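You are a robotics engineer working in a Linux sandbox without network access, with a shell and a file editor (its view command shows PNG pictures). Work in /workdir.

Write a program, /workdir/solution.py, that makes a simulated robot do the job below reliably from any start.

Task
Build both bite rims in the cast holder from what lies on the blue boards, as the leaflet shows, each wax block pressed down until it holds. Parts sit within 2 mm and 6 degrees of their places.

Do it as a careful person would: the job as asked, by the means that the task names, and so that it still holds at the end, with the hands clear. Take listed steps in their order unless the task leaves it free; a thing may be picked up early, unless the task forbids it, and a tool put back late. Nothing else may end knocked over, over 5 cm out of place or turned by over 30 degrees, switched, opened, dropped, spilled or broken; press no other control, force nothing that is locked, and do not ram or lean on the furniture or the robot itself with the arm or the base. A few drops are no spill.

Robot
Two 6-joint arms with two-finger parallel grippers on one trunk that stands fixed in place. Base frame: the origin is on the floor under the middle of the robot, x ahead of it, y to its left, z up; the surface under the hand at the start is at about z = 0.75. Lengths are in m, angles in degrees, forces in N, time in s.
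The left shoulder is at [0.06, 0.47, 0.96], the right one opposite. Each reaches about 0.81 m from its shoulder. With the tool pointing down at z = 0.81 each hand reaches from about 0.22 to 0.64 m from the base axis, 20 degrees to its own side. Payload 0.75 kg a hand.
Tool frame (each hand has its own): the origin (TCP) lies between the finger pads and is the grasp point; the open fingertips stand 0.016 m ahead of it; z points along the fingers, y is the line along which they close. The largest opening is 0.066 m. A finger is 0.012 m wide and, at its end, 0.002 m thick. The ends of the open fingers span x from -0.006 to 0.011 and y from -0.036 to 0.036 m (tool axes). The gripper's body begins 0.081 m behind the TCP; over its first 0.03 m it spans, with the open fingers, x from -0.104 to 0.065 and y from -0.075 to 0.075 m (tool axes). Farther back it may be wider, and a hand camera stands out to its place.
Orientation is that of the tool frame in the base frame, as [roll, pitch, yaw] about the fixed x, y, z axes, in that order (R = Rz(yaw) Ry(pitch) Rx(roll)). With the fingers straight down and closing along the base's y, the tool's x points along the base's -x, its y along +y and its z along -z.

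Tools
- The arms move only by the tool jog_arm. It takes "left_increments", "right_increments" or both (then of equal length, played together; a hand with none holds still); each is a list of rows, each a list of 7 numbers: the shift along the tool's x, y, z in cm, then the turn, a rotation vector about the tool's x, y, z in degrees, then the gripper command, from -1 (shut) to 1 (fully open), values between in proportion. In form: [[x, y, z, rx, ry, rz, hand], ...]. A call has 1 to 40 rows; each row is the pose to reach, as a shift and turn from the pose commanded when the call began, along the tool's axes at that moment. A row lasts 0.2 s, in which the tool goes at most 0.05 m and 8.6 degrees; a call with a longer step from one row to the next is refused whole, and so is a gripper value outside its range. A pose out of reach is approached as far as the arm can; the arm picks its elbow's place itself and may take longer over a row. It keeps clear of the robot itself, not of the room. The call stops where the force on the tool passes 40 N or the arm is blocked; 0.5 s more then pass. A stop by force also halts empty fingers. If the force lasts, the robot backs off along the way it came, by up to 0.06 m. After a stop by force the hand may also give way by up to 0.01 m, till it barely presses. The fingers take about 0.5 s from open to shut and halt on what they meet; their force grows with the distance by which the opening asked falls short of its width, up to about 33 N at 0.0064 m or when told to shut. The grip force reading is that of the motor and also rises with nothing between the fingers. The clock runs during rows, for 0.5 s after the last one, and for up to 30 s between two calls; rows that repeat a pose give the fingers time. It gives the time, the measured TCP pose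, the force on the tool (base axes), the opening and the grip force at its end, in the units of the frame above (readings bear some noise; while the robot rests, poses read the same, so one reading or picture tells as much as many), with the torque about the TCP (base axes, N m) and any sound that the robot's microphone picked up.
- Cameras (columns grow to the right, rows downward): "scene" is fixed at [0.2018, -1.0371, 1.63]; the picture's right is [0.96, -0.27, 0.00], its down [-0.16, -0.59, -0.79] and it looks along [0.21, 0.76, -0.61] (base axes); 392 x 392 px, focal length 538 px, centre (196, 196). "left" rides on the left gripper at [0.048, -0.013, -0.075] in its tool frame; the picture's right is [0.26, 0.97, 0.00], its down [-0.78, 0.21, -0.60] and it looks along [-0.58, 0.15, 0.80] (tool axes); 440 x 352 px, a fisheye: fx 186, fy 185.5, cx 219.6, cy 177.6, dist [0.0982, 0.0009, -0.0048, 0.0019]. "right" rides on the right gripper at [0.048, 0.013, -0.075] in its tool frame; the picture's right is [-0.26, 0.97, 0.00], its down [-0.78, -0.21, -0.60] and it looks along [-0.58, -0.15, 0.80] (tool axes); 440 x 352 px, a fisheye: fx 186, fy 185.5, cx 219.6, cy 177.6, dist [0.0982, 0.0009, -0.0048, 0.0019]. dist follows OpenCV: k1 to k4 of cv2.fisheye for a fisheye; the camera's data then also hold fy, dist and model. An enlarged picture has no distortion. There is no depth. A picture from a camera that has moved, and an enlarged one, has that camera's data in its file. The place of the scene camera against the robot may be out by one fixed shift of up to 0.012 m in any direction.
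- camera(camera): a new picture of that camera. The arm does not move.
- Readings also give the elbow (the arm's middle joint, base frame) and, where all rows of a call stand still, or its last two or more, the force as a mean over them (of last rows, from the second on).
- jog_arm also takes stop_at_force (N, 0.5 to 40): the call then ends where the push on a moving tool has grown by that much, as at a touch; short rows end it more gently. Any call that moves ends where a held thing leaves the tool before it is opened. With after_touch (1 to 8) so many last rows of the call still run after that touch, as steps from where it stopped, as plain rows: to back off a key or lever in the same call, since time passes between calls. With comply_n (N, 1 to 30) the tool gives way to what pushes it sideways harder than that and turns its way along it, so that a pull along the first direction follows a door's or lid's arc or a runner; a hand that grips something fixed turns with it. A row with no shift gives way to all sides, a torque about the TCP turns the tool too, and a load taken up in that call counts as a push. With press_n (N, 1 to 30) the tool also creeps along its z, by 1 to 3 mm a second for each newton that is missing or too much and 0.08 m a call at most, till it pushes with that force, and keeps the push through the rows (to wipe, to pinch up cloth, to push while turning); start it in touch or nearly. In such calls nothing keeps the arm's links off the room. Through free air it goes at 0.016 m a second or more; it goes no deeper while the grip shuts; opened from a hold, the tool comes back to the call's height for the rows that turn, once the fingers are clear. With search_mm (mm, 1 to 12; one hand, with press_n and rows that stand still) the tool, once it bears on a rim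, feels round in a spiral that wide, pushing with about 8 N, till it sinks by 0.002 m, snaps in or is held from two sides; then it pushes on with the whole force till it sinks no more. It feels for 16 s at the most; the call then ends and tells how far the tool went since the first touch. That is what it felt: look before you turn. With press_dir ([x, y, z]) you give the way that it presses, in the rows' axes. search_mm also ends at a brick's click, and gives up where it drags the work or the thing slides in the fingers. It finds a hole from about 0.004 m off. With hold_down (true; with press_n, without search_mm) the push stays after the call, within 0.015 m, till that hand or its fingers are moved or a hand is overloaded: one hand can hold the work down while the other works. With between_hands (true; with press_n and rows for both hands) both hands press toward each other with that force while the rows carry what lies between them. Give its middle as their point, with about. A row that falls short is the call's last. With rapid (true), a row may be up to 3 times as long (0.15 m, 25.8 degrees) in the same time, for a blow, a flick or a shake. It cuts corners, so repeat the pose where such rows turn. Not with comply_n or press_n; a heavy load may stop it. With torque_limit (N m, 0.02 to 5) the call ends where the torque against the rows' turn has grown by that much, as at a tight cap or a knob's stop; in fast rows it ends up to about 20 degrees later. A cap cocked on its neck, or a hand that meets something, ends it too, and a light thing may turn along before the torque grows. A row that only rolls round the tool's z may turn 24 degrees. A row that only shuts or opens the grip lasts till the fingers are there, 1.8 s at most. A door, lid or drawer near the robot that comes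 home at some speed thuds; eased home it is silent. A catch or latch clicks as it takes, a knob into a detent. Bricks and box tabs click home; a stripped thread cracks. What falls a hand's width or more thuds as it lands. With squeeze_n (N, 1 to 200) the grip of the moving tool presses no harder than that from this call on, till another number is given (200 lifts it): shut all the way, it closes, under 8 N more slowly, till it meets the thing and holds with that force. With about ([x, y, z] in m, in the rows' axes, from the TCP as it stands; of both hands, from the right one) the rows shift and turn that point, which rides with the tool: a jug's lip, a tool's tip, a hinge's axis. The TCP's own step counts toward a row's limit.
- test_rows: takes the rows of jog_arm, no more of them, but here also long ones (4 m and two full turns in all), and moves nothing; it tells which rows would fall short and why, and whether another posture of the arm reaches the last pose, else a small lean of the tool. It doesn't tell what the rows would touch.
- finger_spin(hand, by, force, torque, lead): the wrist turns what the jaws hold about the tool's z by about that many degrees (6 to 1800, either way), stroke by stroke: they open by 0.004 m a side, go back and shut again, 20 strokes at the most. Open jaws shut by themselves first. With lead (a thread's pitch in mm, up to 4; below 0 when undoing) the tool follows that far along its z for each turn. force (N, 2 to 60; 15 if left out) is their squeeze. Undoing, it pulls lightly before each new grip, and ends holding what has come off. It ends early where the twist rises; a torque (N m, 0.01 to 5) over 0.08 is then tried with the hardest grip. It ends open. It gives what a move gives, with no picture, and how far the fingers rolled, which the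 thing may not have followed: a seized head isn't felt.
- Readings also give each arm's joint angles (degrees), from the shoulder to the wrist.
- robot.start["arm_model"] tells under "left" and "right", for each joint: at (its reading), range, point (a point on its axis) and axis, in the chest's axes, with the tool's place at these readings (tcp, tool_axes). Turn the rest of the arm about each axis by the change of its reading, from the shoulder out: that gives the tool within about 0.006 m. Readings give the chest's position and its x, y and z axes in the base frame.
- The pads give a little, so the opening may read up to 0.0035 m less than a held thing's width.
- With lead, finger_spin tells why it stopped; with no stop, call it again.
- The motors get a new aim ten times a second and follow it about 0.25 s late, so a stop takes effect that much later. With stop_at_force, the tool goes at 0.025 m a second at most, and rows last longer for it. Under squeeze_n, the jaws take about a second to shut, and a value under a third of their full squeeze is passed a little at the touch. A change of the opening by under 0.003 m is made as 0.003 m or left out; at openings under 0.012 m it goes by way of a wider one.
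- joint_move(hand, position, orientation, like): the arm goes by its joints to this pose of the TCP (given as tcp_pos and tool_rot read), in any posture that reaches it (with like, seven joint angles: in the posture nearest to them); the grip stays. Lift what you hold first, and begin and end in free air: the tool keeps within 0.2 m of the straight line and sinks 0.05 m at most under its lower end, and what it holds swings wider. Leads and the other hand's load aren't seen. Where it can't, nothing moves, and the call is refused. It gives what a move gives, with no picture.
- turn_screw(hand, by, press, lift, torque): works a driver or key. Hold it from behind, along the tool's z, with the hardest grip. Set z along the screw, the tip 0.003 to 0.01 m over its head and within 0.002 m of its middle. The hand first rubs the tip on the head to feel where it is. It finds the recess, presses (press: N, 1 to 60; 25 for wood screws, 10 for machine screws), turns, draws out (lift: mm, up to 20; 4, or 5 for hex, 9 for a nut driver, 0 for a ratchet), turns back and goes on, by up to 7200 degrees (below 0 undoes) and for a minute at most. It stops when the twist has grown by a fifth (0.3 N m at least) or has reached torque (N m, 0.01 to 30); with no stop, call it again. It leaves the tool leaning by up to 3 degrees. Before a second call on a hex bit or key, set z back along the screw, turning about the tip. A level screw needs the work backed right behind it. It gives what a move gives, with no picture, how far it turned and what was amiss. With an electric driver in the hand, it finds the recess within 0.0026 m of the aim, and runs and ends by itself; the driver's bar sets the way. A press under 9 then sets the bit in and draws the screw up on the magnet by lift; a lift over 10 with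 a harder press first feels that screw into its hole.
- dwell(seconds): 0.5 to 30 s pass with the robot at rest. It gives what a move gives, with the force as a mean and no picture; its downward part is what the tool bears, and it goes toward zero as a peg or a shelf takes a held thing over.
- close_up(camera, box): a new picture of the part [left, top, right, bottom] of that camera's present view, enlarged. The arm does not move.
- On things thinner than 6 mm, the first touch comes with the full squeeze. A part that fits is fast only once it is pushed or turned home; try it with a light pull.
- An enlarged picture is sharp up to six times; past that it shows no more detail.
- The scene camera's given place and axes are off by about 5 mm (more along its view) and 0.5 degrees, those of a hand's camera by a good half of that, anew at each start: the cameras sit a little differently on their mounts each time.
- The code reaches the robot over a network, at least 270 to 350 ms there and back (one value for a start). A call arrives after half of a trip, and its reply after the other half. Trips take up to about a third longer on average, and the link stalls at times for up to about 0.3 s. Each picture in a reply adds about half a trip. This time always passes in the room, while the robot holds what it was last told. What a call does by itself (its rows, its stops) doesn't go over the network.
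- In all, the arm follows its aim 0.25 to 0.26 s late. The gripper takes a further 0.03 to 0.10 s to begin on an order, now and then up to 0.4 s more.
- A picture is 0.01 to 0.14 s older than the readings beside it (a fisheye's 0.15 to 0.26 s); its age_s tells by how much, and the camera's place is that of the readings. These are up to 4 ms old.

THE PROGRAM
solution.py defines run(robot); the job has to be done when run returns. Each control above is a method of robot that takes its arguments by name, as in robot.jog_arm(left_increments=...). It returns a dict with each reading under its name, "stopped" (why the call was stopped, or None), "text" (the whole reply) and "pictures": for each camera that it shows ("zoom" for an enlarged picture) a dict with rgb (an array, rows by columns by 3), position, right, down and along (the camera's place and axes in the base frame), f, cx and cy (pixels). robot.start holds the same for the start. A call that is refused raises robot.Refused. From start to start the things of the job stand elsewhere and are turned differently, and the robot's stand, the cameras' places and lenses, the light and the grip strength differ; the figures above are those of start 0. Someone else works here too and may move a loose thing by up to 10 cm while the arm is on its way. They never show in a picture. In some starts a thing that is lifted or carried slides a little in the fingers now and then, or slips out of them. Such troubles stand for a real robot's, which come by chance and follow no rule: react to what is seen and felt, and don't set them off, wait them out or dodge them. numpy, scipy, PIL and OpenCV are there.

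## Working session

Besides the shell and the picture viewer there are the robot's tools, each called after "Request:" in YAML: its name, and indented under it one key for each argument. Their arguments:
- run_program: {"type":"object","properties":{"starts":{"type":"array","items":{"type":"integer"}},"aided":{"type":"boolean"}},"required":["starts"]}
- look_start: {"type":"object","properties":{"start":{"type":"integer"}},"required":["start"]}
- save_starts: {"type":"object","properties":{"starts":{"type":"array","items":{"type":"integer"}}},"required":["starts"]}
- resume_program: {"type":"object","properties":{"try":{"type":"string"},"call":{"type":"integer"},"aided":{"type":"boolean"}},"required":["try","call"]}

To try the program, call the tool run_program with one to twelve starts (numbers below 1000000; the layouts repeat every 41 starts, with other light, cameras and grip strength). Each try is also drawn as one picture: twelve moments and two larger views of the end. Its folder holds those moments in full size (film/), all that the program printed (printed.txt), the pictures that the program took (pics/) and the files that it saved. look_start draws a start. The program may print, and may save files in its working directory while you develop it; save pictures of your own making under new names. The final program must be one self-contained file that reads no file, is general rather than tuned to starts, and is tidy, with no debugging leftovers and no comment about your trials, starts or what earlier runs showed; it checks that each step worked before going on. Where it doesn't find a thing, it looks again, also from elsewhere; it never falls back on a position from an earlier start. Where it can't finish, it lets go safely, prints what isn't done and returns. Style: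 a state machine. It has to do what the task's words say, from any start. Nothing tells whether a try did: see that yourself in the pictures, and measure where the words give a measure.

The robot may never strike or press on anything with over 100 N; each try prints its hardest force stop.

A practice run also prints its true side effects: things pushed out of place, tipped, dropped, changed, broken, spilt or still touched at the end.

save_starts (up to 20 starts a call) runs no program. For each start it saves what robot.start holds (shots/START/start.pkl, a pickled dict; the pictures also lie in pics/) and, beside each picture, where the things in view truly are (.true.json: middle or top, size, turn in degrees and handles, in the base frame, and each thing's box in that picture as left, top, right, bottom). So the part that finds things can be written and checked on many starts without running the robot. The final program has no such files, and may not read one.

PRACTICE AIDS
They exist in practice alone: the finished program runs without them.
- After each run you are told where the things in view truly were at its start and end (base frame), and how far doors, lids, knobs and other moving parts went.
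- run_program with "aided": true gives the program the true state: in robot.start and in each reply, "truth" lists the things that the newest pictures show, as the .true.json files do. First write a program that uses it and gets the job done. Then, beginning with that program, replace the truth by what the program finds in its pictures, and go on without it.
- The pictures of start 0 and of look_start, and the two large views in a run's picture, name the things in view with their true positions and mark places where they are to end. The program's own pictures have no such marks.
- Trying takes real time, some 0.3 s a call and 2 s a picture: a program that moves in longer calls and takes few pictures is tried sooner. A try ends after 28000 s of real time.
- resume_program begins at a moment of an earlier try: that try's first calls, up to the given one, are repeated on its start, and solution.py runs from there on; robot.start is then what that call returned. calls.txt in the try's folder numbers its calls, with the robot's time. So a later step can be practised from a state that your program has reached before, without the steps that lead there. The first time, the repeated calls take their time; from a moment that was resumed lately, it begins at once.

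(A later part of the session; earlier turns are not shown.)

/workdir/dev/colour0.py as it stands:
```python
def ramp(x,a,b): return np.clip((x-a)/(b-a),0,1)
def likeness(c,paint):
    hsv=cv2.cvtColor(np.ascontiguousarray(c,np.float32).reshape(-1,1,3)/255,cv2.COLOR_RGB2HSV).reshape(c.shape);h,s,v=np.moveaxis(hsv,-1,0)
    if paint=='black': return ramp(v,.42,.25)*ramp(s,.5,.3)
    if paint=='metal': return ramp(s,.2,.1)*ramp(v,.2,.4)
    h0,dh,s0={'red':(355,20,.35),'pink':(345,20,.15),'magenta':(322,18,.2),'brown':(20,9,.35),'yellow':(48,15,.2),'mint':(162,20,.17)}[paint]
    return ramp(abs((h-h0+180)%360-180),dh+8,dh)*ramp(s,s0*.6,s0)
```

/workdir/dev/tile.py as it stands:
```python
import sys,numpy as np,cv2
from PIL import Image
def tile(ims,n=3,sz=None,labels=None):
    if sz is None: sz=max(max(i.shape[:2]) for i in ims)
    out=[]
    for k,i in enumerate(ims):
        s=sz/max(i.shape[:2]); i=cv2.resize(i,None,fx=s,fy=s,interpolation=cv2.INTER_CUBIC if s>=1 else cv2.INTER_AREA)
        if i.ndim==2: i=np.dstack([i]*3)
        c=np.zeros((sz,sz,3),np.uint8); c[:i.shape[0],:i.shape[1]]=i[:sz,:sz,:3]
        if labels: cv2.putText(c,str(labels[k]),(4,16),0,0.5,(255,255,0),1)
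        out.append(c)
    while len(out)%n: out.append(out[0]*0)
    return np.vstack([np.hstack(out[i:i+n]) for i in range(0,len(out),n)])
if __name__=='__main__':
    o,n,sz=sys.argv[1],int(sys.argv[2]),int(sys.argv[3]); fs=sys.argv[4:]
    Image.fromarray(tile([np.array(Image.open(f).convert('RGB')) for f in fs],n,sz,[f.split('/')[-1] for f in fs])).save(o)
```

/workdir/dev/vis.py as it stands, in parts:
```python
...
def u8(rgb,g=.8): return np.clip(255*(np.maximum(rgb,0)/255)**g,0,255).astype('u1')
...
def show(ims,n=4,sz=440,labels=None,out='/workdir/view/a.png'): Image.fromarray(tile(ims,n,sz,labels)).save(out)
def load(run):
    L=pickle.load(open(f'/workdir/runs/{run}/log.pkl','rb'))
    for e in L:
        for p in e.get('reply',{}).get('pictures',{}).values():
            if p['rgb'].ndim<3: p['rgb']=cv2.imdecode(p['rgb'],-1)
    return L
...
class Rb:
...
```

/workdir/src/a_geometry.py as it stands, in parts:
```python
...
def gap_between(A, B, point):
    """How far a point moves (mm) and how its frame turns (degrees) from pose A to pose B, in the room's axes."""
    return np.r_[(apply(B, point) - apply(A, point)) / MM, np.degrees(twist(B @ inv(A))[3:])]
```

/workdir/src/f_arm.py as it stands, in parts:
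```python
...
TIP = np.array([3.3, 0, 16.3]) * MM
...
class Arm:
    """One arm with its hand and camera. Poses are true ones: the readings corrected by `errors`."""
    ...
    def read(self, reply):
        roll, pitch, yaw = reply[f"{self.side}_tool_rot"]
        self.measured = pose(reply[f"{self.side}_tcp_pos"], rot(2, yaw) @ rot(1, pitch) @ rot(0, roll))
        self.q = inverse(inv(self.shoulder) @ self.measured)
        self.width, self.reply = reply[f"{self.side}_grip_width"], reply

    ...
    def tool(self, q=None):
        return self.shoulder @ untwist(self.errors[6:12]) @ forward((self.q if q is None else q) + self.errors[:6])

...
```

```bash
cd /workdir/runs/014_start13 && ls && cat trace.txt | cut -c1-210
```

```text
calls.txt
film
film.png
log.pkl
notes.pkl
pics
printed.txt
solution.py
trace.txt
  31   85 calibrated [ 4.3  0.4  1.6  1.6  0.9  1.8  1.0] err[ 0.5  2.3  0.0] yaw -0.1 tilt 0.0/0.0
 168  231   found mint cast [ 434.5  428.6  769.2] 0.03@597,465 0.06@580,463 0.03@600,465 0.38@434,428 0.03@580,484 0.04@601,468
 168  231   found upper baseplate [ 296.8  295.2  760.3] 0.21@537,-279 0.09@685,-350 0.18@536,-573 0.09@702,-576 0.11@545,-577 0.25@539,-285 0.74@296,295 0.03@676,576
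 168  231   found curved block [ 366.8  548.8  752.5] 0.25@582,-420 0.23@578,-422 0.12@747,-546 0.07@450,80 0.02@569,616 0.82@366,548 0.06@285,505
 168  231   found first red block [ 299.6  518.2  758.7] 0.30@257,-160 0.33@566,-437 0.49@594,-407 0.12@593,-450 0.49@595,-407 0.31@566,-437 0.39@588,-409 0.32@567,-437 0.10@518,-330 0.11@519,-319 0.66@441,66 0
 168  231   found second red block [ 441.2   66.0  760.1] 0.30@257,-160 0.33@566,-437 0.49@594,-407 0.12@593,-450 0.49@595,-407 0.31@566,-437 0.39@588,-409 0.32@567,-437 0.10@518,-330 0.11@519,-319 0.66@441,66 
 168  231   found yellow cast [468.8 -45.8 777.9] 0.55@468,-45 0.15@703,518 0.02@680,577 0.04@739,618
 168  231   found lower baseplate [ 398.7 -223.4  761.8] 0.14@538,-85 0.08@609,-83 0.07@610,-83 0.04@614,-105 0.12@535,-83 0.12@535,-221 0.66@398,-223 0.66@398,-223 0.11@536,-228 0.12@541,-227 0.09@623,-226 0.0
 168  231   found first pink block [ 426.3   19.0  761.3] 0.68@426,19 0.67@258,-158 0.16@526,-258 0.17@720,-394 0.17@739,-412 0.07@723,-345 0.18@760,-342 0.13@713,-384 0.16@700,-545 0.11@669,-577 0.09@686,-570 
 168  231   found second pink block [ 259.0 -158.7  767.9] 0.68@426,19 0.67@258,-158 0.16@526,-258 0.17@720,-394 0.17@739,-412 0.07@723,-345 0.18@760,-342 0.13@713,-384 0.16@700,-545 0.11@669,-577 0.09@686,-570
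 168  231   hold mint cast left w 58 lean -8 q [ -8.5  25.5 113.0   6.9  43.5  69.7]
 171  239     obs [ 51.0  46.4   0.0] err[-0.4  1.8 -0.1] yaw  0.2 tilt 0.1/0.0
 171  239 done approach mint cast
 172  243     settle 0 calls [ 0.6 -0.4 -0.6 -0.1  0.2 -0.0]
 174  243     obs [ 53.3  43.3   0.0] err[-0.2  1.5 -0.4] yaw  0.2 tilt 0.2/0.0
 175  246     settle 0 calls [-0.3  0.7 -0.6  0.1  0.3  0.0]
 176  247     grip 0.0 -> 57.3 32.9
 178  247     obs [ 53.3  41.0   0.0] err[-0.4  2.1 -1.5] yaw  0.2 tilt 0.1/0.0 held [-0.9  0.1 -0.4 -0.3 -0.1  0.1]
 181  251     obs [ 52.9  41.0   0.0] err[-0.5  2.3 -0.9] yaw -0.0 tilt 0.1/0.0 held [-0.9  0.1 -0.4 -0.3 -0.0  0.1]
 181  251 done grasp mint cast
 181  251   stage None
 182  260 done carry mint cast
 185  260     obs [ 51.2  39.9  79.1] err[-0.0  2.1 -0.6] yaw -0.5 tilt 2.3/1.0 miss [ 1.2 -0.3 39.5 -0.7  2.6 -0.5] H err[ 0.2  2.4 -0.3] yaw  0.0 tilt 0.6/0.0
 194  278     settle 8 calls [ 1.0 -0.4 -0.1  0.6 -0.8 -0.2]
 197  278     obs [ 52.2  39.9  75.3] err[-0.1  2.0 -0.3] yaw -0.1 tilt 1.4/2.0 miss [-0.8  0.3  6.4 -1.0  1.6 -0.1] H err[ 0.3  2.4 -0.0] yaw -0.0 tilt 0.7/0.0
 202  288     settle 4 calls [-0.1 -0.5  0.7  0.2  0.4  0.0]
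 206  290     obs [ 52.3  39.8  76.0] err[-0.6  2.3 -0.4] yaw -0.2 tilt 1.3/3.0 miss [-0.5  0.9  1.5  0.3  0.8 -0.2] H err[ 0.2  2.2 -0.3] yaw  0.1 tilt 0.9/0.0
 206  290 done seat mint cast
 207  293     press 5 [-3.08, 2.63, 11.57]
 210  293     obs [ 52.2  39.6  74.7] err[-0.5  2.6 -0.4] yaw -0.2 tilt 1.6/3.0 miss [-0.6  0.8  1.5  0.3  1.0 -0.4] H err[ 0.2  2.3 -0.3] yaw  0.1 tilt 0.9/0.0
 211  296     grip 65.0 -> 65.2 0.0
 212  299 done press mint cast
 215  299     obs [ 49.0  44.8  72.2] err[-0.5  1.1  1.4] yaw -0.0 tilt 1.4/0.0 miss [-0.8  0.9  0.9 -0.1  0.9  0.0] H err[ 0.1  2.0  0.1] yaw -0.0 tilt 1.1/0.0
 215  299 done check mint cast
 215  299   hold upper baseplate left w 55 lean -8 q [-43.0  16.3 134.3  21.2  32.2  22.7]
 219  313     obs [ 73.1  21.2   0.0] err[-0.2  2.1 -0.8] yaw  0.5 tilt 1.7/0.0
 219  313 done approach upper baseplate
 220  316     settle 0 calls [-0.6 -0.7 -0.1  0.2  0.2  0.1]
 222  316     obs [ 74.6  20.9   0.0] err[-0.1  2.0 -0.9] yaw  0.4 tilt 0.9/0.0
 225  322     settle 2 calls [-0.5  0.1 -1.5 -0.5  0.8  0.1]
 226  324     grip 0.0 -> 54.3 32.9
 228  324     obs [ 72.7  20.2   0.0] err[ 0.2  2.0 -0.6] yaw  0.2 tilt 0.3/0.0 held [-0.2  0.2 -1.7 -0.4 -0.1  0.2]
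 231  328     obs [ 72.8  20.2   0.0] err[-0.1  2.0 -0.5] yaw  0.3 tilt 0.8/0.0 held [-0.2  0.3 -1.7  0.5 -0.4  0.4]
 231  328 done grasp upper baseplate
 231  328   stage None
 232  336 done carry upper baseplate
 235  336     obs [ 76.6  20.2  76.9] err[ 0.1  2.5 -1.0] yaw -0.3 tilt 1.1/1.0 miss [-1.0 -0.3 40.3  0.3 -0.2 -0.3] H err[ 0.3  2.3 -0.3] yaw  0.0 tilt 0.7/0.0
 237  342     settle 1 calls [ 0.1 -0.0 -0.3 -0.6  0.6 -0.2]
 240  342     obs [ 75.1  20.2  75.0] err[-0.4  2.8 -0.8] yaw -0.0 tilt 1.2/1.0 miss [-0.5  0.3  9.4  0.2 -0.3  0.0] H err[ 0.0  2.5 -0.2] yaw -0.1 tilt 1.0/0.0
 245  352     settle 4 calls [ 0.6 -0.4 -0.7  0.1 -0.0  0.2]
 249  354     obs [ 74.8  18.6  73.9] err[ 0.0  2.5 -0.7] yaw -0.1 tilt 1.5/0.0 miss [-0.4  0.1 -1.8 -0.5  0.7 -0.1] H err[ 0.4  2.2  0.1] yaw -0.0 tilt 0.9/0.0
 249  354 done seat upper baseplate
 250  357     press 5 [-8.1, 5.65, 11.35]
 253  357     obs [ 74.4  18.6  75.2] err[ 0.1  2.6 -0.8] yaw -0.2 tilt 1.4/0.0 miss [-0.4  0.2 -1.8 -0.7  0.6 -0.2] H err[ 0.5  2.4  0.0] yaw -0.0 tilt 0.9/0.0
 254  361     grip 62.0 -> 62.2 0.0
 255  363 done press upper baseplate
 258  363     obs [ 74.8  18.7  73.5] err[-0.0  2.6 -1.6] yaw -0.4 tilt 1.4/0.0 miss [-0.5  0.2 -2.5 -0.6  0.3 -0.4] H err[ 0.3  2.2 -0.2] yaw -0.1 tilt 1.3/0.0
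 258  363 done check upper baseplate
 258  363   hold curved block left w 10 lean -8 q [  19.1   17.0  134.0  -13.5   27.7 -107.3]
 261  371     obs [ 85.1  15.1   0.0] err[-1.0  1.8 -2.6] yaw -0.2 tilt 0.9/0.0
 261  371 done approach curved block
 263  376     settle 1 calls [ 1.2  0.9 -0.5  0.7  0.2 -0.1]
 265  376     obs [ 84.2  15.4   0.0] err[-0.8  2.1 -2.4] yaw  0.0 tilt 0.7/0.0
 267  381     settle 1 calls [ 0.5  0.3  0.2 -0.3 -0.5 -0.1]
 268  383     grip 0.0 -> 10.1 32.9
 270  383     obs [ 82.8  13.8   0.0] err[-1.6  1.4 -1.9] yaw -0.2 tilt 0.4/1.0 held [-0.1  1.3 -0.2  0.4 -0.5 -0.6]
 273  386     obs [ 81.9  13.8   0.0] err[-1.3  1.8 -2.3] yaw -0.1 tilt 0.9/1.0 held [-0.1  1.2 -0.1  0.7 -1.3 -0.6]
 273  386 done grasp curved block
 273  386   stage None
 275  399 done carry curved block
 278  399     obs [ 82.5  13.8  72.6] err[ 0.1  1.7 -1.7] yaw  0.1 tilt 1.7/1.0 miss [-1.7 -0.9 39.3  1.3  0.2  0.3] H err[-0.2  2.6 -0.3] yaw  0.0 tilt 0.5/0.0
 281  407     settle 2 calls [ 0.7 -0.3  0.5 -0.2 -0.4  0.4]
 284  407     obs [ 81.6  13.8  74.6] err[-0.2  1.8 -1.4] yaw  0.4 tilt 1.4/2.0 miss [-0.6  0.0  3.3  0.1  0.3  0.6] H err[ 0.0  2.5 -0.1] yaw -0.1 tilt 0.3/0.0
 285  410     settle 0 calls [ 0.3  0.4 -0.1  0.1 -0.1  0.2]
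 289  412     obs [ 81.5  13.7  74.4] err[ 0.5  2.0 -2.1] yaw  0.8 tilt 0.8/1.0 miss [-1.1  0.1  1.6 -0.2 -0.5 -0.1] H err[ 0.1  2.6 -0.0] yaw  0.1 tilt 0.5/0.0
 289  412 done seat curved block
 290  416    !! heard: snap
 290  416     press 15 [0.98, -1.07, 20.23]
 293  416     obs [ 81.5  13.5  77.8] err[ 0.7  2.1 -1.7] yaw  0.0 tilt 1.0/2.0 miss [-0.8  0.3 -0.0 -0.6 -1.7  0.1] H err[ 0.6  2.9  0.0] yaw  0.0 tilt 0.5/0.0
 294  419     grip 17.0 -> 16.7 4.5
 295  422 done press curved block
 298  422     obs [ 25.2  15.0  55.8] err[  1.2  -0.1 -47.4] yaw  7.4 tilt 1.9/3.0 miss [-1.7  0.9  0.5 -1.2 -2.7  1.5] H err[ 0.4  2.3 -0.4] yaw  0.0 tilt 0.7/0.0
 298  422 done check curved block
 298  422   hold first red block left w 10 lean -8 q [  10.0   14.2  137.4    1.1   35.5   10.4]
 301  429     obs [  0.6  10.2   0.0] err[-76.3   7.2   2.7] yaw  1.3 tilt 1.5/0.0
 301  429 done approach first red block
 303  434     settle 1 calls [ 0.1  0.2 -0.8 -0.4  1.0  0.0]
 305  434     obs [  0.8  10.2   0.0] err[-76.3   7.2   2.7] yaw  1.3 tilt 1.5/0.0
 308  440     settle 2 calls [ 0.4 -0.5 -0.4 -0.4  1.2 -0.1]
 309  442     grip 0.0 -> 0.0 26.0
 311  442     obs [ 1.0  4.6  0.0] err[-76.4   7.1   2.7] yaw  1.4 tilt 1.6/0.0 held [ 0.4  0.5 -0.0 -0.5 -1.3 -0.0]
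 314  445     obs [ 0.8  4.6  0.0] err[-72.4   6.2  45.6] yaw  1.6 tilt 2.2/0.0 held [ 0.4  0.5 -0.0 -0.5 -1.3 -0.1]
 314  445 done grasp first red block
 314  445   stage None
 315  453 done carry first red block
 318  453     obs [  2.5   4.6  45.6] err[-8.4 90.7 76.9] yaw-88.7 tilt 1.6/0.0 miss [-3.3  2.9 39.2 -1.3 -0.8  0.4] H err[-0.2  2.9  0.2] yaw -0.0 tilt 2.3/0.0
 321  460     settle 2 calls [ 0.2 -0.5  0.5  0.3  0.0  0.0]
 324  460     obs [  2.3   4.6  55.1] err[-9.6 92.4 53.1] yaw-89.2 tilt 2.5/0.0 miss [-0.7  0.4 15.6 -0.4 -0.0  0.1] H err[-0.1  2.5  0.1] yaw -0.1 tilt 2.3/0.0
 326  465     settle 1 calls [ 0.2  0.1 -1.3 -0.0  0.1 -0.3]
 329  465     obs [  7.4   3.8  69.6] err[-9.6 92.6 39.2] yaw-89.5 tilt 2.6/0.0 miss [-0.0  0.2  2.0  0.4  0.2 -0.2] H err[-0.1  3.0  0.2] yaw -0.1 tilt 1.9/0.0
 334  475     settle 4 calls [ 0.1 -0.3 -0.8  0.1 -0.2  0.2]
 338  476     obs [ 20.0   2.1  68.7] err[-9.4 93.3 35.1] yaw 90.0 tilt 1.6/0.0 miss [ 0.1 -1.0 -2.2  0.2 -0.9 -0.8] H err[-0.2  2.6  0.5] yaw -0.0 tilt 1.8/0.0
 338  476 done seat first red block
 339  480     press 15 [-2.19, 2.5, 21.68]
 342  480     obs [ 15.7   1.8  67.6] err[-8.7 93.9 33.2] yaw 89.4 tilt 1.5/0.0 miss [-0.2 -1.5 -3.8  0.5 -1.3 -1.5] H err[ 0.1  2.8  0.2] yaw  0.0 tilt 1.8/0.0
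 343  484     grip 17.0 -> 16.8 0.1
 344  486 done press first red block
 347  486     obs [ 11.7   5.5  50.0] err[-8.8 94.2 33.2] yaw-89.8 tilt 1.9/0.0 miss [-1.2 -1.3 -5.2  0.2 -2.2 -0.6] H err[-0.4  3.1  0.3] yaw -0.0 tilt 2.8/0.0
 347  486 done check first red block
 347  486   hold second red block left w 10 lean -8 q [-48.6  47.8  71.8   6.7  53.3 134.9]
 350  493     obs [ 79.2  10.2   0.0] err[ 1.4  2.2  1.0] yaw  0.1 tilt 0.4/0.0
 350  493 done approach second red block
 352  498     settle 1 calls [ 0.7 -0.2  0.2 -0.2 -0.0 -0.1]
 354  498     obs [ 80.0  10.2   0.0] err[ 0.9  2.2  0.4] yaw  0.2 tilt 0.3/0.0
 355  500     settle 0 calls [ 0.5  0.7 -0.3  0.1 -0.0 -0.1]
 356  502     grip 0.0 -> 8.8 33.5
 358  502     obs [ 73.1   8.2   0.0] err[-0.2  1.8 -0.5] yaw  0.1 tilt 0.1/0.0 held [-0.7  0.1 -0.4  0.0  0.1 -0.0]
 361  506     obs [ 73.3   8.2   0.0] err[ 0.2  2.2 -0.6] yaw -0.3 tilt 0.4/0.0 held [-0.9  0.2  0.0 -0.2 -0.1  0.1]
 361  506 done grasp second red block
 361  506   stage None
 362  512 done carry second red block
 365  512     obs [ 72.9   6.9  78.6] err[-0.1  2.0 -1.1] yaw  0.1 tilt 3.3/3.0 miss [-1.1 -1.8 42.8  0.9  1.1  0.3] H err[ 0.1  2.7 -0.2] yaw -0.1 tilt 1.7/0.0
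 367  517     settle 1 calls [ 0.3 -0.2  1.0  0.0  0.1 -0.1]
 370  517     obs [ 71.6   8.3  80.7] err[ 0.0  2.4 -0.9] yaw -0.3 tilt 2.0/2.0 miss [-0.6  0.3 16.0  0.3  0.2 -0.1] H err[-0.1  2.6 -0.1] yaw -0.0 tilt 1.5/0.0
 373  524     settle 2 calls [ 0.1  0.0  0.4  0.1  0.1 -0.0]
 376  524     obs [ 70.5   7.1  81.3] err[-0.2  2.5 -0.4] yaw -0.3 tilt 1.5/1.0 miss [-0.1 -0.3  3.9  0.5 -0.0 -0.1] H err[-0.1  2.6 -0.3] yaw -0.0 tilt 1.0/0.0
 377  527     settle 0 calls [ 0.0 -0.2  0.3  0.2 -0.1 -0.1]
 381  529     obs [ 70.7   7.1  82.0] err[-0.1  2.3 -0.6] yaw -0.4 tilt 1.4/2.0 miss [-1.0  0.6  2.6  0.5  0.1 -0.1] H err[ 0.2  2.7 -0.1] yaw -0.1 tilt 0.8/0.0
 381  529 done seat second red block
 382  533    !! heard: snap
 382  533     press 15 [-0.96, 0.87, 23.1]
 385  533     obs [ 71.4   6.8  81.8] err[ 0.9  2.8 -0.3] yaw -0.4 tilt 1.5/1.0 miss [-0.5  0.1  1.6  1.0 -0.2 -0.2] H err[ 0.6  2.6  0.2] yaw -0.0 tilt 0.7/0.0
 386  537     grip 17.0 -> 16.8 0.0
 387  539 done press second red block
 390  539     obs [ 78.7   9.2  78.9] err[-0.1  2.5 -0.3] yaw -0.4 tilt 1.2/0.0 miss [ 0.9 -0.3  1.9  0.9 -0.7 -0.2] H err[-0.2  2.7 -0.2] yaw  0.0 tilt 0.9/0.0
 390  539 done check second red block
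 390  539   hold yellow cast left w 58 lean -40 q [ -42.0   61.8   50.3  -42.1   50.0 -125.9]
 394  554     obs [ 61.8  45.9   0.0] err[ 0.8  3.0  0.4] yaw  0.4 tilt 13.4/13.0
 394  554 done approach yellow cast
 396  559     settle 1 calls [-0.9  0.1 -2.2  0.3  0.4 -0.1]
 398  559     obs [ 63.1  43.8   0.0] err[ 0.9  2.8  0.4] yaw  0.3 tilt 12.7/13.0
 401  566     settle 2 calls [ 0.6 -0.2  1.5  0.7 -0.2  0.3]
 402  567     grip 0.0 -> 57.3 33.1
 404  567     obs [ 62.1  39.9   0.0] err[ 0.7  2.7  0.2] yaw  0.3 tilt 11.9/13.0 held [-1.1  0.1  0.7  0.0  1.4  0.3]
 407  571     obs [ 61.8  39.5   0.0] err[ 0.7  2.1  0.5] yaw  0.4 tilt 11.9/13.0 held [-1.1  0.1  0.9  0.1  1.6  0.4]
 407  571 done grasp yellow cast
 407  571   stage None
 408  579 done carry yellow cast
 411  579     obs [ 53.3  40.4  67.9] err[ 0.3  3.0 -0.5] yaw -0.2 tilt 0.8/1.0 miss [ 0.1  1.0 41.1 -1.1 -0.6 -0.4] H err[-0.0  2.7 -0.8] yaw  0.2 tilt 1.1/0.0
 418  592     settle 6 calls [ 0.9  0.4  0.3  0.4 -0.1 -0.2]
 421  592     obs [ 50.3  40.4  69.0] err[-0.7  2.7 -0.3] yaw -0.0 tilt 0.6/0.0 miss [-1.4 -0.7  7.3 -0.1 -0.1 -0.2] H err[-0.4  2.8 -0.6] yaw  0.2 tilt 0.7/0.0
 425  601     settle 3 calls [ 0.3  0.1  0.4  0.6 -0.0 -0.2]
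 429  603     obs [ 53.0  40.8  70.3] err[-0.2  2.4  0.2] yaw  0.4 tilt 0.2/0.0 miss [-0.8  0.7  0.4 -0.5  0.1  0.3] H err[-0.1  2.8 -0.3] yaw  0.2 tilt 0.7/0.0
 429  603 done seat yellow cast
 430  606     press 5 [-1.7, 3.15, 17.19]
 433  606     obs [ 53.3  40.8  70.1] err[ 0.0  2.5  0.1] yaw  0.4 tilt 0.3/0.0 miss [-0.8  0.7  0.3 -0.4 -0.1  0.3] H err[ 0.1  2.9 -0.2] yaw  0.1 tilt 0.6/0.0
 434  610     grip 65.0 -> 65.2 0.2
 435  612 done press yellow cast
 438  612     obs [ 55.0  44.5  75.8] err[-0.1  2.2  1.4] yaw  0.8 tilt 0.9/0.0 miss [-0.5  0.8  1.4 -1.5  0.6  0.6] H err[ 0.2  2.6 -0.1] yaw  0.1 tilt 0.7/0.0
 438  612 done check yellow cast
 438  612   hold lower baseplate right w 55 lean -32 q [ 40.1  44.6  80.7  -7.7  75.8 -31.2]
 442  626     obs [ 64.7  28.5   0.0] err[ 2.8  1.7  0.1] yaw -0.5 tilt 11.0/12.0
 442  626 done approach lower baseplate
 444  631     settle 1 calls [-0.2 -1.0 -1.1 -0.1  0.2 -0.2]
 446  631     obs [ 64.8  28.2   0.0] err[ 2.6  2.1  0.8] yaw -0.3 tilt 11.1/12.0
 448  636     settle 1 calls [-0.2 -0.6  0.5  0.2  0.0 -0.1]
 449  638     grip 0.0 -> 54.0 32.6
 451  638     obs [ 63.6  26.7   0.0] err[ 2.6  2.5  2.6] yaw -0.3 tilt 12.9/11.0 held [ 0.4 -0.0 -1.3 -0.5 -1.4 -0.5]
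 454  641     obs [ 58.4  26.9   0.0] err[ 3.2  3.1  0.9] yaw -0.5 tilt 11.6/11.0 held [ 0.0 -0.2 -0.6  0.3 -0.5  0.2]
 454  641 done grasp lower baseplate
 454  641   stage None
 455  650 done carry lower baseplate
 458  650     obs [ 65.8  26.9  71.6] err[ 0.0  2.5 -1.0] yaw -0.2 tilt 6.8/5.0 miss [-0.2 -0.7 39.5 -6.4 -0.3 -0.6] H err[ 0.2  2.6 -0.1] yaw  0.0 tilt 1.1/0.0
 464  662     settle 5 calls [-0.2 -0.1 -1.4  1.2 -0.2  0.0]
 467  662     obs [ 61.7  26.6  69.1] err[ 0.1  2.0 -1.2] yaw -0.6 tilt 1.8/0.0 miss [ 0.0 -0.0 17.2 -1.2  0.3 -0.1] H err[ 0.3  2.7  0.1] yaw  0.2 tilt 1.2/0.0
 473  674     settle 5 calls [ 0.2  0.4 -0.0  0.7 -0.2  0.2]
 476  674     obs [ 59.1  26.4  67.9] err[ 0.6  2.4 -1.4] yaw -0.3 tilt 1.4/1.0 miss [-0.1 -0.3  8.9 -0.8  0.1  0.3] H err[ 0.5  2.8  0.1] yaw  0.1 tilt 1.2/0.0
 487  695     settle 10 calls [ 0.1  0.2 -0.1 -0.3 -0.8 -0.2]
 491  697     obs [ 53.9  22.2  70.5] err[ 0.3  1.6 -1.3] yaw -0.4 tilt 3.0/3.0 miss [ 0.2 -1.6  2.5 -2.9 -0.4  0.2] H err[ 0.3  2.4  0.6] yaw  0.1 tilt 1.4/0.0
 491  697 done seat lower baseplate
 492  700     press 5 [-6.17, -13.01, 8.51]
 495  700     obs [ 55.0  20.9  67.2] err[-0.0  2.1 -1.0] yaw -0.4 tilt 0.8/0.0 miss [ 0.7 -0.0 -2.5 -0.8 -0.8  0.2] H err[ 0.6  2.5 -0.1] yaw  0.1 tilt 1.6/0.0
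 496  704     grip 62.0 -> 62.2 0.1
 497  706 done press lower baseplate
 500  706     obs [ 53.0  25.8  76.4] err[-0.7  2.2 -0.9] yaw -0.2 tilt 1.2/0.0 miss [ 0.6 -0.3 -1.7  1.0 -0.9  0.5] H err[-0.2  2.3 -0.6] yaw  0.0 tilt 1.6/0.0
 500  706 done check lower baseplate
 500  706   hold first pink block left w 10 lean -16 q [-56.4  57.8  52.5  16.1  68.5 106.1]
 504  723     obs [ 71.4  11.4   0.0] err[ 0.8  2.4  2.1] yaw  0.3 tilt 1.4/0.0
 504  723 done approach first pink block
 506  728     settle 1 calls [ 0.7 -0.2 -0.3 -0.8  0.8  0.1]
 508  728     obs [ 75.1  11.6   0.0] err[ 0.5  2.0  0.8] yaw  0.2 tilt 0.5/0.0
 511  735     settle 2 calls [ 0.2 -0.7 -0.8 -0.4  0.5 -0.4]
 512  736     grip 0.0 -> 8.8 33.0
 514  736     obs [ 69.6   9.3   0.0] err[ 0.1  2.2  0.1] yaw -0.2 tilt 0.8/1.0 held [-0.1  0.1 -0.5 -0.2  0.7  0.2]
 517  740     obs [ 67.8   9.3   0.0] err[ 1.0  2.3  0.5] yaw -0.2 tilt 1.1/1.0 held [-0.2  0.1 -0.3 -0.3  0.8  0.1]
 517  740 done grasp first pink block
 517  740   stage None
 518  746 done carry first pink block
 521  746     obs [ 67.1   9.4  68.0] err[-0.2  2.5 -0.4] yaw -0.2 tilt 1.2/1.0 miss [-1.5  1.5 38.2 -0.2 -0.3  0.6] H err[-0.1  2.9 -0.2] yaw -0.1 tilt 1.8/0.0
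 522  749     settle 0 calls [-0.3 -0.2 -0.7  0.1 -0.0 -0.3]
 525  749     obs [ 65.2   9.4  68.3] err[ 0.1  2.0 -0.2] yaw -0.1 tilt 1.3/1.0 miss [ 0.3  0.4 14.3 -0.1 -0.0 -0.3] H err[ 0.0  2.7 -0.1] yaw -0.2 tilt 1.8/0.0
 526  753     settle 0 calls [ 0.1  0.0  0.2  0.1 -0.1 -0.1]
 529  753     obs [ 65.3   9.4  67.9] err[ 0.5  2.1 -0.4] yaw -0.1 tilt 1.3/1.0 miss [ 0.2 -0.0  3.4  0.1  0.2 -0.3] H err[ 0.2  2.8 -0.5] yaw -0.2 tilt 1.6/0.0
 532  760     settle 2 calls [-0.1  0.0  0.8  0.4  0.3  0.1]
 536  762     obs [ 65.8   9.4  67.4] err[ 0.0  2.4  0.3] yaw  0.0 tilt 1.3/1.0 miss [-1.4  1.1  1.9  0.2  0.5 -0.3] H err[ 0.1  2.7 -0.3] yaw -0.1 tilt 1.4/0.0
 536  762 done seat first pink block
 537  766    !! heard: snap
 537  766     press 15 [-0.47, 0.45, 24.85]
 540  766     obs [ 65.7   9.4  70.4] err[ 0.3  2.7 -0.4] yaw -0.4 tilt 0.5/1.0 miss [-1.2  1.0  0.3 -0.5 -0.1 -0.7] H err[ 0.6  3.0 -0.4] yaw -0.1 tilt 1.1/0.0
 541  769     grip 17.0 -> 16.8 0.1
 542  772 done press first pink block
 545  772     obs [ 67.0  11.5  68.9] err[ 0.7  2.4  0.1] yaw -0.3 tilt 1.8/0.0 miss [ 0.7  0.7  1.0 -0.8  1.6 -1.6] H err[ 0.1  2.9 -0.5] yaw -0.2 tilt 1.7/0.0
 545  772 done check first pink block
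 545  772   hold second pink block right w 10 lean -40 q [ 51.5  49.3  78.6   9.4  92.0  13.7]
 549  785     obs [ 78.7  11.1   0.0] err[ 2.4  2.3  5.5] yaw -0.2 tilt 3.1/0.0
 549  785 done approach second pink block
 550  789     settle 0 calls [ 0.8 -0.3 -2.2 -0.2  0.2  0.1]
 552  789     obs [ 76.9  11.6   0.0] err[ 2.3  2.0  3.0] yaw -0.4 tilt 0.6/0.0
 555  795     settle 2 calls [-0.1  0.0 -0.9 -0.0  0.3  0.2]
 556  797     grip 0.0 -> 8.8 32.5
 558  797     obs [ 71.3   9.1   0.0] err[ 2.2  1.9  1.5] yaw -0.8 tilt 3.4/0.0 held [-0.0 -0.2  0.6 -0.3  3.4  0.3]
 561  800     obs [ 72.9   9.1   0.0] err[ 1.9  2.3  1.4] yaw -0.6 tilt 4.1/0.0 held [-0.1 -0.2  0.8 -0.3  4.0  0.3]
 561  800 done grasp second pink block
 561  800   stage None
 562  808 done carry second pink block
 565  808     obs [ 71.4   9.1  74.2] err[-0.1  1.9 -0.6] yaw -0.4 tilt 4.2/5.0 miss [ 1.8  1.8 39.8  3.0 -0.2  0.3] H err[ 0.2  2.7 -0.3] yaw -0.1 tilt 1.6/0.0
 568  815     settle 2 calls [-0.0  0.3  0.7  0.7  0.1 -0.1]
 571  815     obs [ 68.5   9.3  60.4] err[ 0.6  1.9 -0.6] yaw  0.2 tilt 1.0/1.0 miss [ 0.3  0.4 15.7 -0.4 -0.6 -0.1] H err[ 0.7  2.8  0.1] yaw -0.2 tilt 1.6/0.0
 575  824     settle 3 calls [ 0.6  0.2  0.5  0.1 -1.0 -0.6]
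 578  824     obs [ 68.3   9.5  65.3] err[ 0.5  2.1 -0.7] yaw -0.2 tilt 1.3/2.0 miss [ 0.0  0.1  3.4  0.1  0.8 -0.4] H err[ 1.1  3.0 -0.1] yaw -0.2 tilt 1.5/0.0
 583  834     settle 4 calls [ 0.4 -0.1 -0.4 -0.7 -1.1 -0.3]
 587  836     obs [ 73.8  10.0  66.0] err[ 0.7  2.6 -0.3] yaw  0.1 tilt 3.2/1.0 miss [-0.0 -0.4  1.3 -0.3 -2.3 -0.2] H err[ 0.9  3.0 -0.0] yaw -0.1 tilt 1.7/0.0
 587  836 done seat second pink block
 588  840    !! heard: snap
 588  840     press 15 [5.71, 11.2, 17.35]
 591  840     obs [ 69.7   7.9  66.4] err[ 1.1  2.1 -0.1] yaw  0.4 tilt 3.2/1.0 miss [ 0.1  0.3 -0.3 -0.9 -2.6  0.1] H err[ 1.7  2.6  0.0] yaw -0.0 tilt 1.3/0.0
 592  843     grip 17.0 -> 16.9 0.9
 593  846 done press second pink block
 596  846     obs [ 24.5  11.4  50.2] err[ -4.1  -1.1 -49.7] yaw -0.2 tilt 2.8/1.0 miss [ 1.4  0.4  1.9 -1.7 -2.9  0.4] H err[ 0.2  2.2 -1.1] yaw  0.1 tilt 1.8/0.0
 596  846 done check second pink block
```

View /workdir/runs/014_start13/film.png

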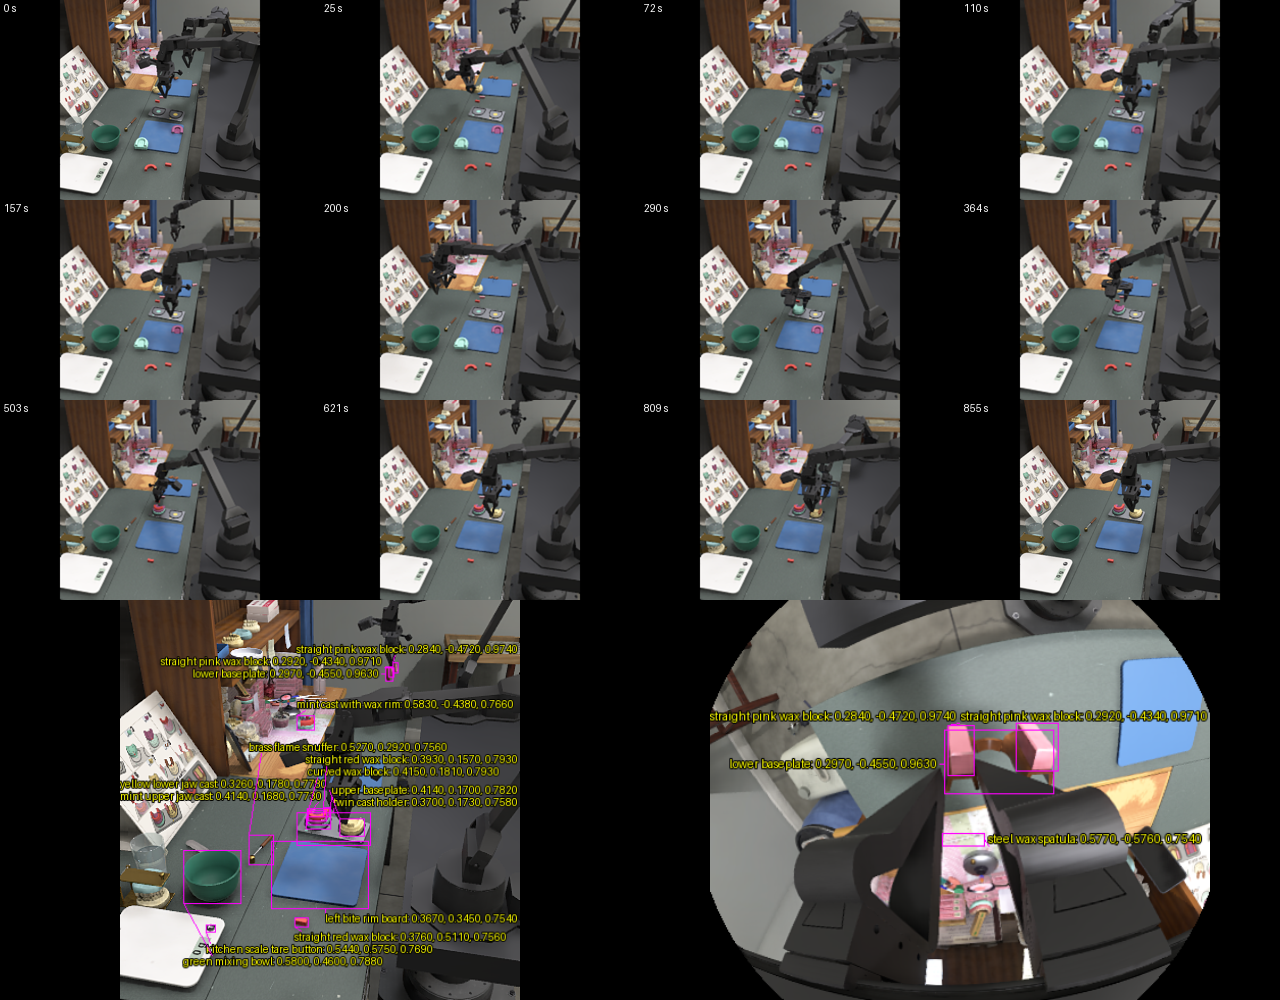

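```bash
cd /workdir/dev && cat >> vis.py <<'E'
def notes(run): return pickle.load(open(f'/workdir/runs/{run}/notes.pkl','rb'))
def shot(L,n): return list(L[n]['reply']['pictures'].values())[0]
E
python - <<'E'
from vis import *
L=load('014_start13')
import collections
d=collections.defaultdict(list)
for a,b in zip(L[1:-1],L[2:]): d[a['call']].append((b['real']-a['real']-(b['cpu']-a['cpu']),len(a['kw'].get('left_increments',a['kw'].get('right_increments',[])))))
for k,v in d.items(): v=np.array(v);print(k,len(v),v.mean(0),v.sum(0))
print(L[290]['reply']['text'][:900])
ns=[292,296,297,384,389,590,594,595]
show([u8(shot(L,n)['rgb']) for n in ns],4,440,[str(n) for n in ns])
E
```

```text
joint_move 2 [1.07 0.  ] [2.15 0.  ]
jog_arm 238 [3.95 8.81] [ 938.92 2097.  ]
camera 112 [1.67 0.  ] [186.7   0. ]
close_up 244 [1.61 0.  ] [394.05   0.  ]
clock: 416.2
left_tcp_pos: [0.4351, 0.1748, 0.8046]
left_tool_rot: [179.6, -9.7, 111.4]
left_contact_force: [1.5, -1.1, 20.6]
left_mean force: [0.98, -1.07, 20.23]
left_moment: [0.07, 0.18, -0.04]
left_grip_width: 0.0101
left_gripper_force: 33.2
left_joint angles: [40.3, 41.4, 0.0, 77.4, -5.2, 69.7, -26.2]
left_elbow: [0.2451, 0.313, 1.1461]
right_tcp_pos: [0.2952, -0.4748, 0.996]
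right_tool_rot: [-178.7, -0.5, -176.0]
right_contact_force: [0.3, 0.3, -0.1]
right_mean force: [0.08, -0.2, -0.09]
right_moment: [-0.04, 0.02, -0.02]
right_grip_width: 0.0659
right_gripper_force: 0.0
right_joint angles: [0.0, -21.8, 0.0, 124.3, -1.4, 77.9, -3.8]
right_elbow: [0.0039, -0.47, 1.2609]
left joints allow a turn about the tool's z of: [140.0, -200.0]
chest position: [-0.0001, -0.0002, 0.9599]
chest axes: [[1.0, 0.0, 0.0003], [0.0, 1.0, 0.0001], [-0.0003, -0.0001, 1.0]]
heard: snap
```

View /workdir/view/a.png

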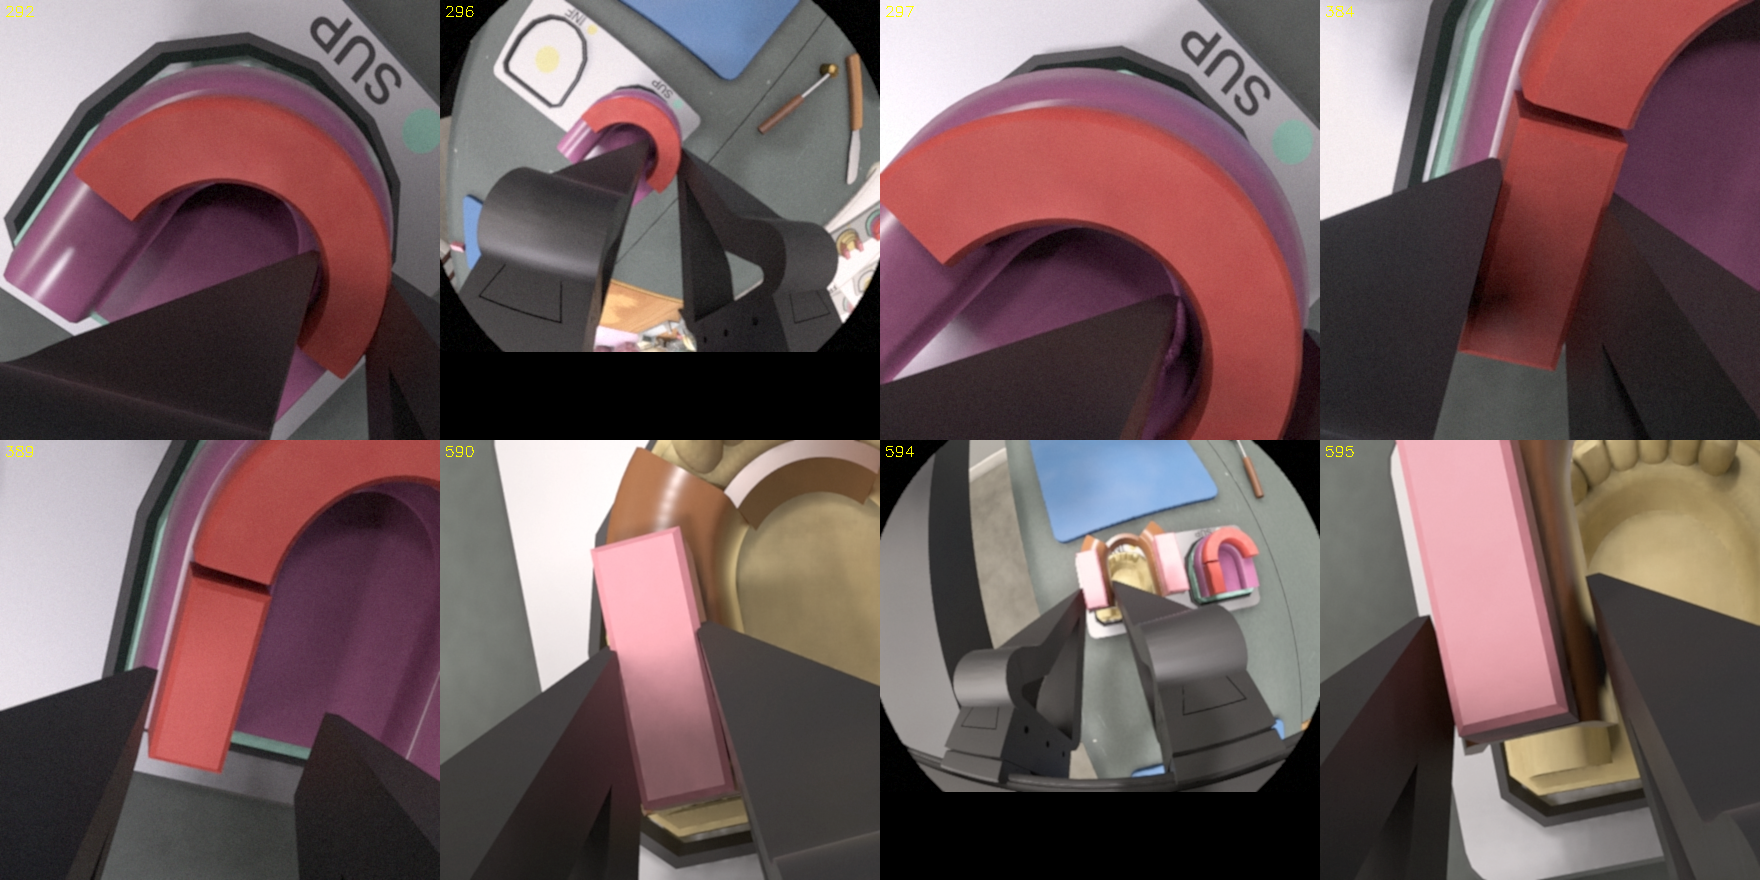

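```bash
cd /workdir/dev && python - <<'E'
from vis import *
L=load('014_start13');N=notes('014_start13')
err={n['side']:n['errors'] for n in N}
for rng,side in(((202,213),'left'),((245,256),'left'),((285,296),'left'),((377,388),'left'),((532,543),'left'),((583,594),'right')):
    a=Arm(Rb(L),side);a.errors=err[side];T0=None
    for n in range(*rng):
        if L[n]['call']!='jog_arm': continue
        r=L[n]['reply'];a.read(r)
        if T0 is None: T0=a.tool();q0=a.q
        print(n,len(L[n]['kw'][side+'_increments']),gap_between(T0,a.tool(),TIP),a.q-q0,r.get(side+'_mean force'),r[side+'_grip_width'])
    print()
E
```

```text
202 4 [0. 0. 0. 0. 0. 0.] [0. 0. 0. 0. 0. 0.] None 0.0573
203 6 [ 0.48 -0.51 -6.78 -0.14 -0.27 -0.28] [-0.03  0.74  0.18 -0.12 -1.16  0.52] None 0.0573
207 5 [ 0.5  -0.22 -6.77 -0.15 -0.37 -0.37] [-0.02  0.67  0.31 -0.08 -1.29  0.61] [-3.08, 2.63, 11.57] 0.0573
211 4 [-0.28  0.04 -7.1  -0.01 -0.09 -0.51] [-0.02  0.78  0.17 -0.1  -0.93  0.7 ] [-4.23, 2.73, -1.04] 0.0652
212 8 [ 0.17  0.12 38.67 -0.08 -0.42 -0.61] [-0.08 -4.26 -0.93  0.86  4.79 -0.72] None 0.0652

245 4 [0. 0. 0. 0. 0. 0.] [0. 0. 0. 0. 0. 0.] None 0.0543
246 6 [  0.28  -0.2  -10.52  -0.01   0.01  -0.23] [ 0.03  1.28  0.1  -0.27 -1.32  0.61] None 0.0543
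250 5 [  0.33  -0.07 -10.64   0.02   0.21  -0.26] [ 0.09  1.38 -0.07 -0.36 -1.05  0.73] [-8.1, 5.65, 11.35] 0.0543
254 4 [  0.32   0.26 -13.32   0.47   0.65  -0.24] [ 0.08  1.98 -0.63 -0.13 -0.49  0.46] [-3.85, 3.12, -4.02] 0.0622
255 8 [ 0.44  0.62 31.34  0.53  0.5  -0.37] [ 0.03 -2.92 -1.98  0.88  5.58 -0.89] None 0.0622

285 4 [0. 0. 0. 0. 0. 0.] [0. 0. 0. 0. 0. 0.] None 0.0101
286 5 [ 0.81 -0.36 -1.42 -0.18 -0.07 -0.11] [ 0.06  0.16 -0.02 -0.06 -0.33  0.17] None 0.0101
290 7 [ 1.11 -0.29 -3.52 -0.16 -0.16  0.07] [ 0.07  0.37  0.02  0.01 -0.61 -0.07] [0.98, -1.07, 20.23] 0.0101
294 4 [ -1.51   1.81 -11.03   0.34   0.46   0.43] [ 0.1   1.12  0.31 -0.06 -0.82 -0.4 ] [1.77, -1.25, -6.37] 0.0167
295 8 [-0.4   1.3  34.47  0.35  0.59  0.33] [ 0.13 -2.8  -1.99 -0.36  5.44  0.54] None 0.016

377 4 [0. 0. 0. 0. 0. 0.] [0. 0. 0. 0. 0. 0.] None 0.0088
378 5 [ 1.12 -0.7  -0.62 -0.32 -0.15 -0.04] [ 0.09  0.05  0.01 -0.08 -0.42  0.12] None 0.0088
382 7 [ 1.15 -0.31 -1.5  -0.24 -0.26 -0.06] [ 0.06  0.09  0.14  0.09 -0.6  -0.  ] [-0.96, 0.87, 23.1] 0.0088
386 4 [-1.03  2.73 -9.93  0.44  0.36 -0.07] [ 0.12  0.98  0.46  0.14 -0.88 -0.  ] [3.0, -2.88, -6.84] 0.0168
387 8 [-0.96  2.95 35.81  0.4   0.19 -0.03] [ 0.07 -3.69 -1.08 -0.2   5.13  0.86] None 0.0168

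532 4 [0. 0. 0. 0. 0. 0.] [0. 0. 0. 0. 0. 0.] None 0.0088
533 5 [ 1.47 -1.54 -1.79 -0.5  -0.71 -0.32] [-0.11 -0.02  0.36  0.41 -1.15 -0.22] None 0.0088
537 7 [ 1.66 -1.23 -3.49 -0.39 -0.62 -0.5 ] [-0.09  0.22  0.33  0.47 -1.25 -0.06] [-0.47, 0.45, 24.85] 0.0088
541 4 [ -0.53   1.35 -11.88   0.48  -0.04  -0.33] [-0.12  1.34  0.39  0.53 -1.35 -0.32] [-0.92, 1.64, -6.49] 0.0168
542 8 [ 0.35  0.75 32.09  0.44 -0.22 -0.31] [-0.16 -3.28 -1.23  0.13  4.66  0.84] None 0.0168

583 4 [0. 0. 0. 0. 0. 0.] [0. 0. 0. 0. 0. 0.] None 0.0088
584 5 [ 0.04  0.52 -0.87  1.1   1.02  0.26] [-0.46  0.08  0.5   3.56 -0.68 -3.01] None 0.0088
588 7 [ 0.5  -1.1  -2.9   1.    1.01  0.15] [-0.53  0.01  1.02  3.68 -1.03 -3.17] [5.71, 11.2, 17.35] 0.0088
592 5 [  0.93  -2.91 -11.     0.2    1.25   0.23] [-0.63  0.89  0.52  3.42 -0.58 -3.09] [-1.51, -3.42, -3.93] 0.0169
593 8 [ 1.29 -1.95 33.47  0.22  1.31  0.06] [-0.62 -3.23 -0.42  0.61  4.12  0.4 ] None 0.0169
```

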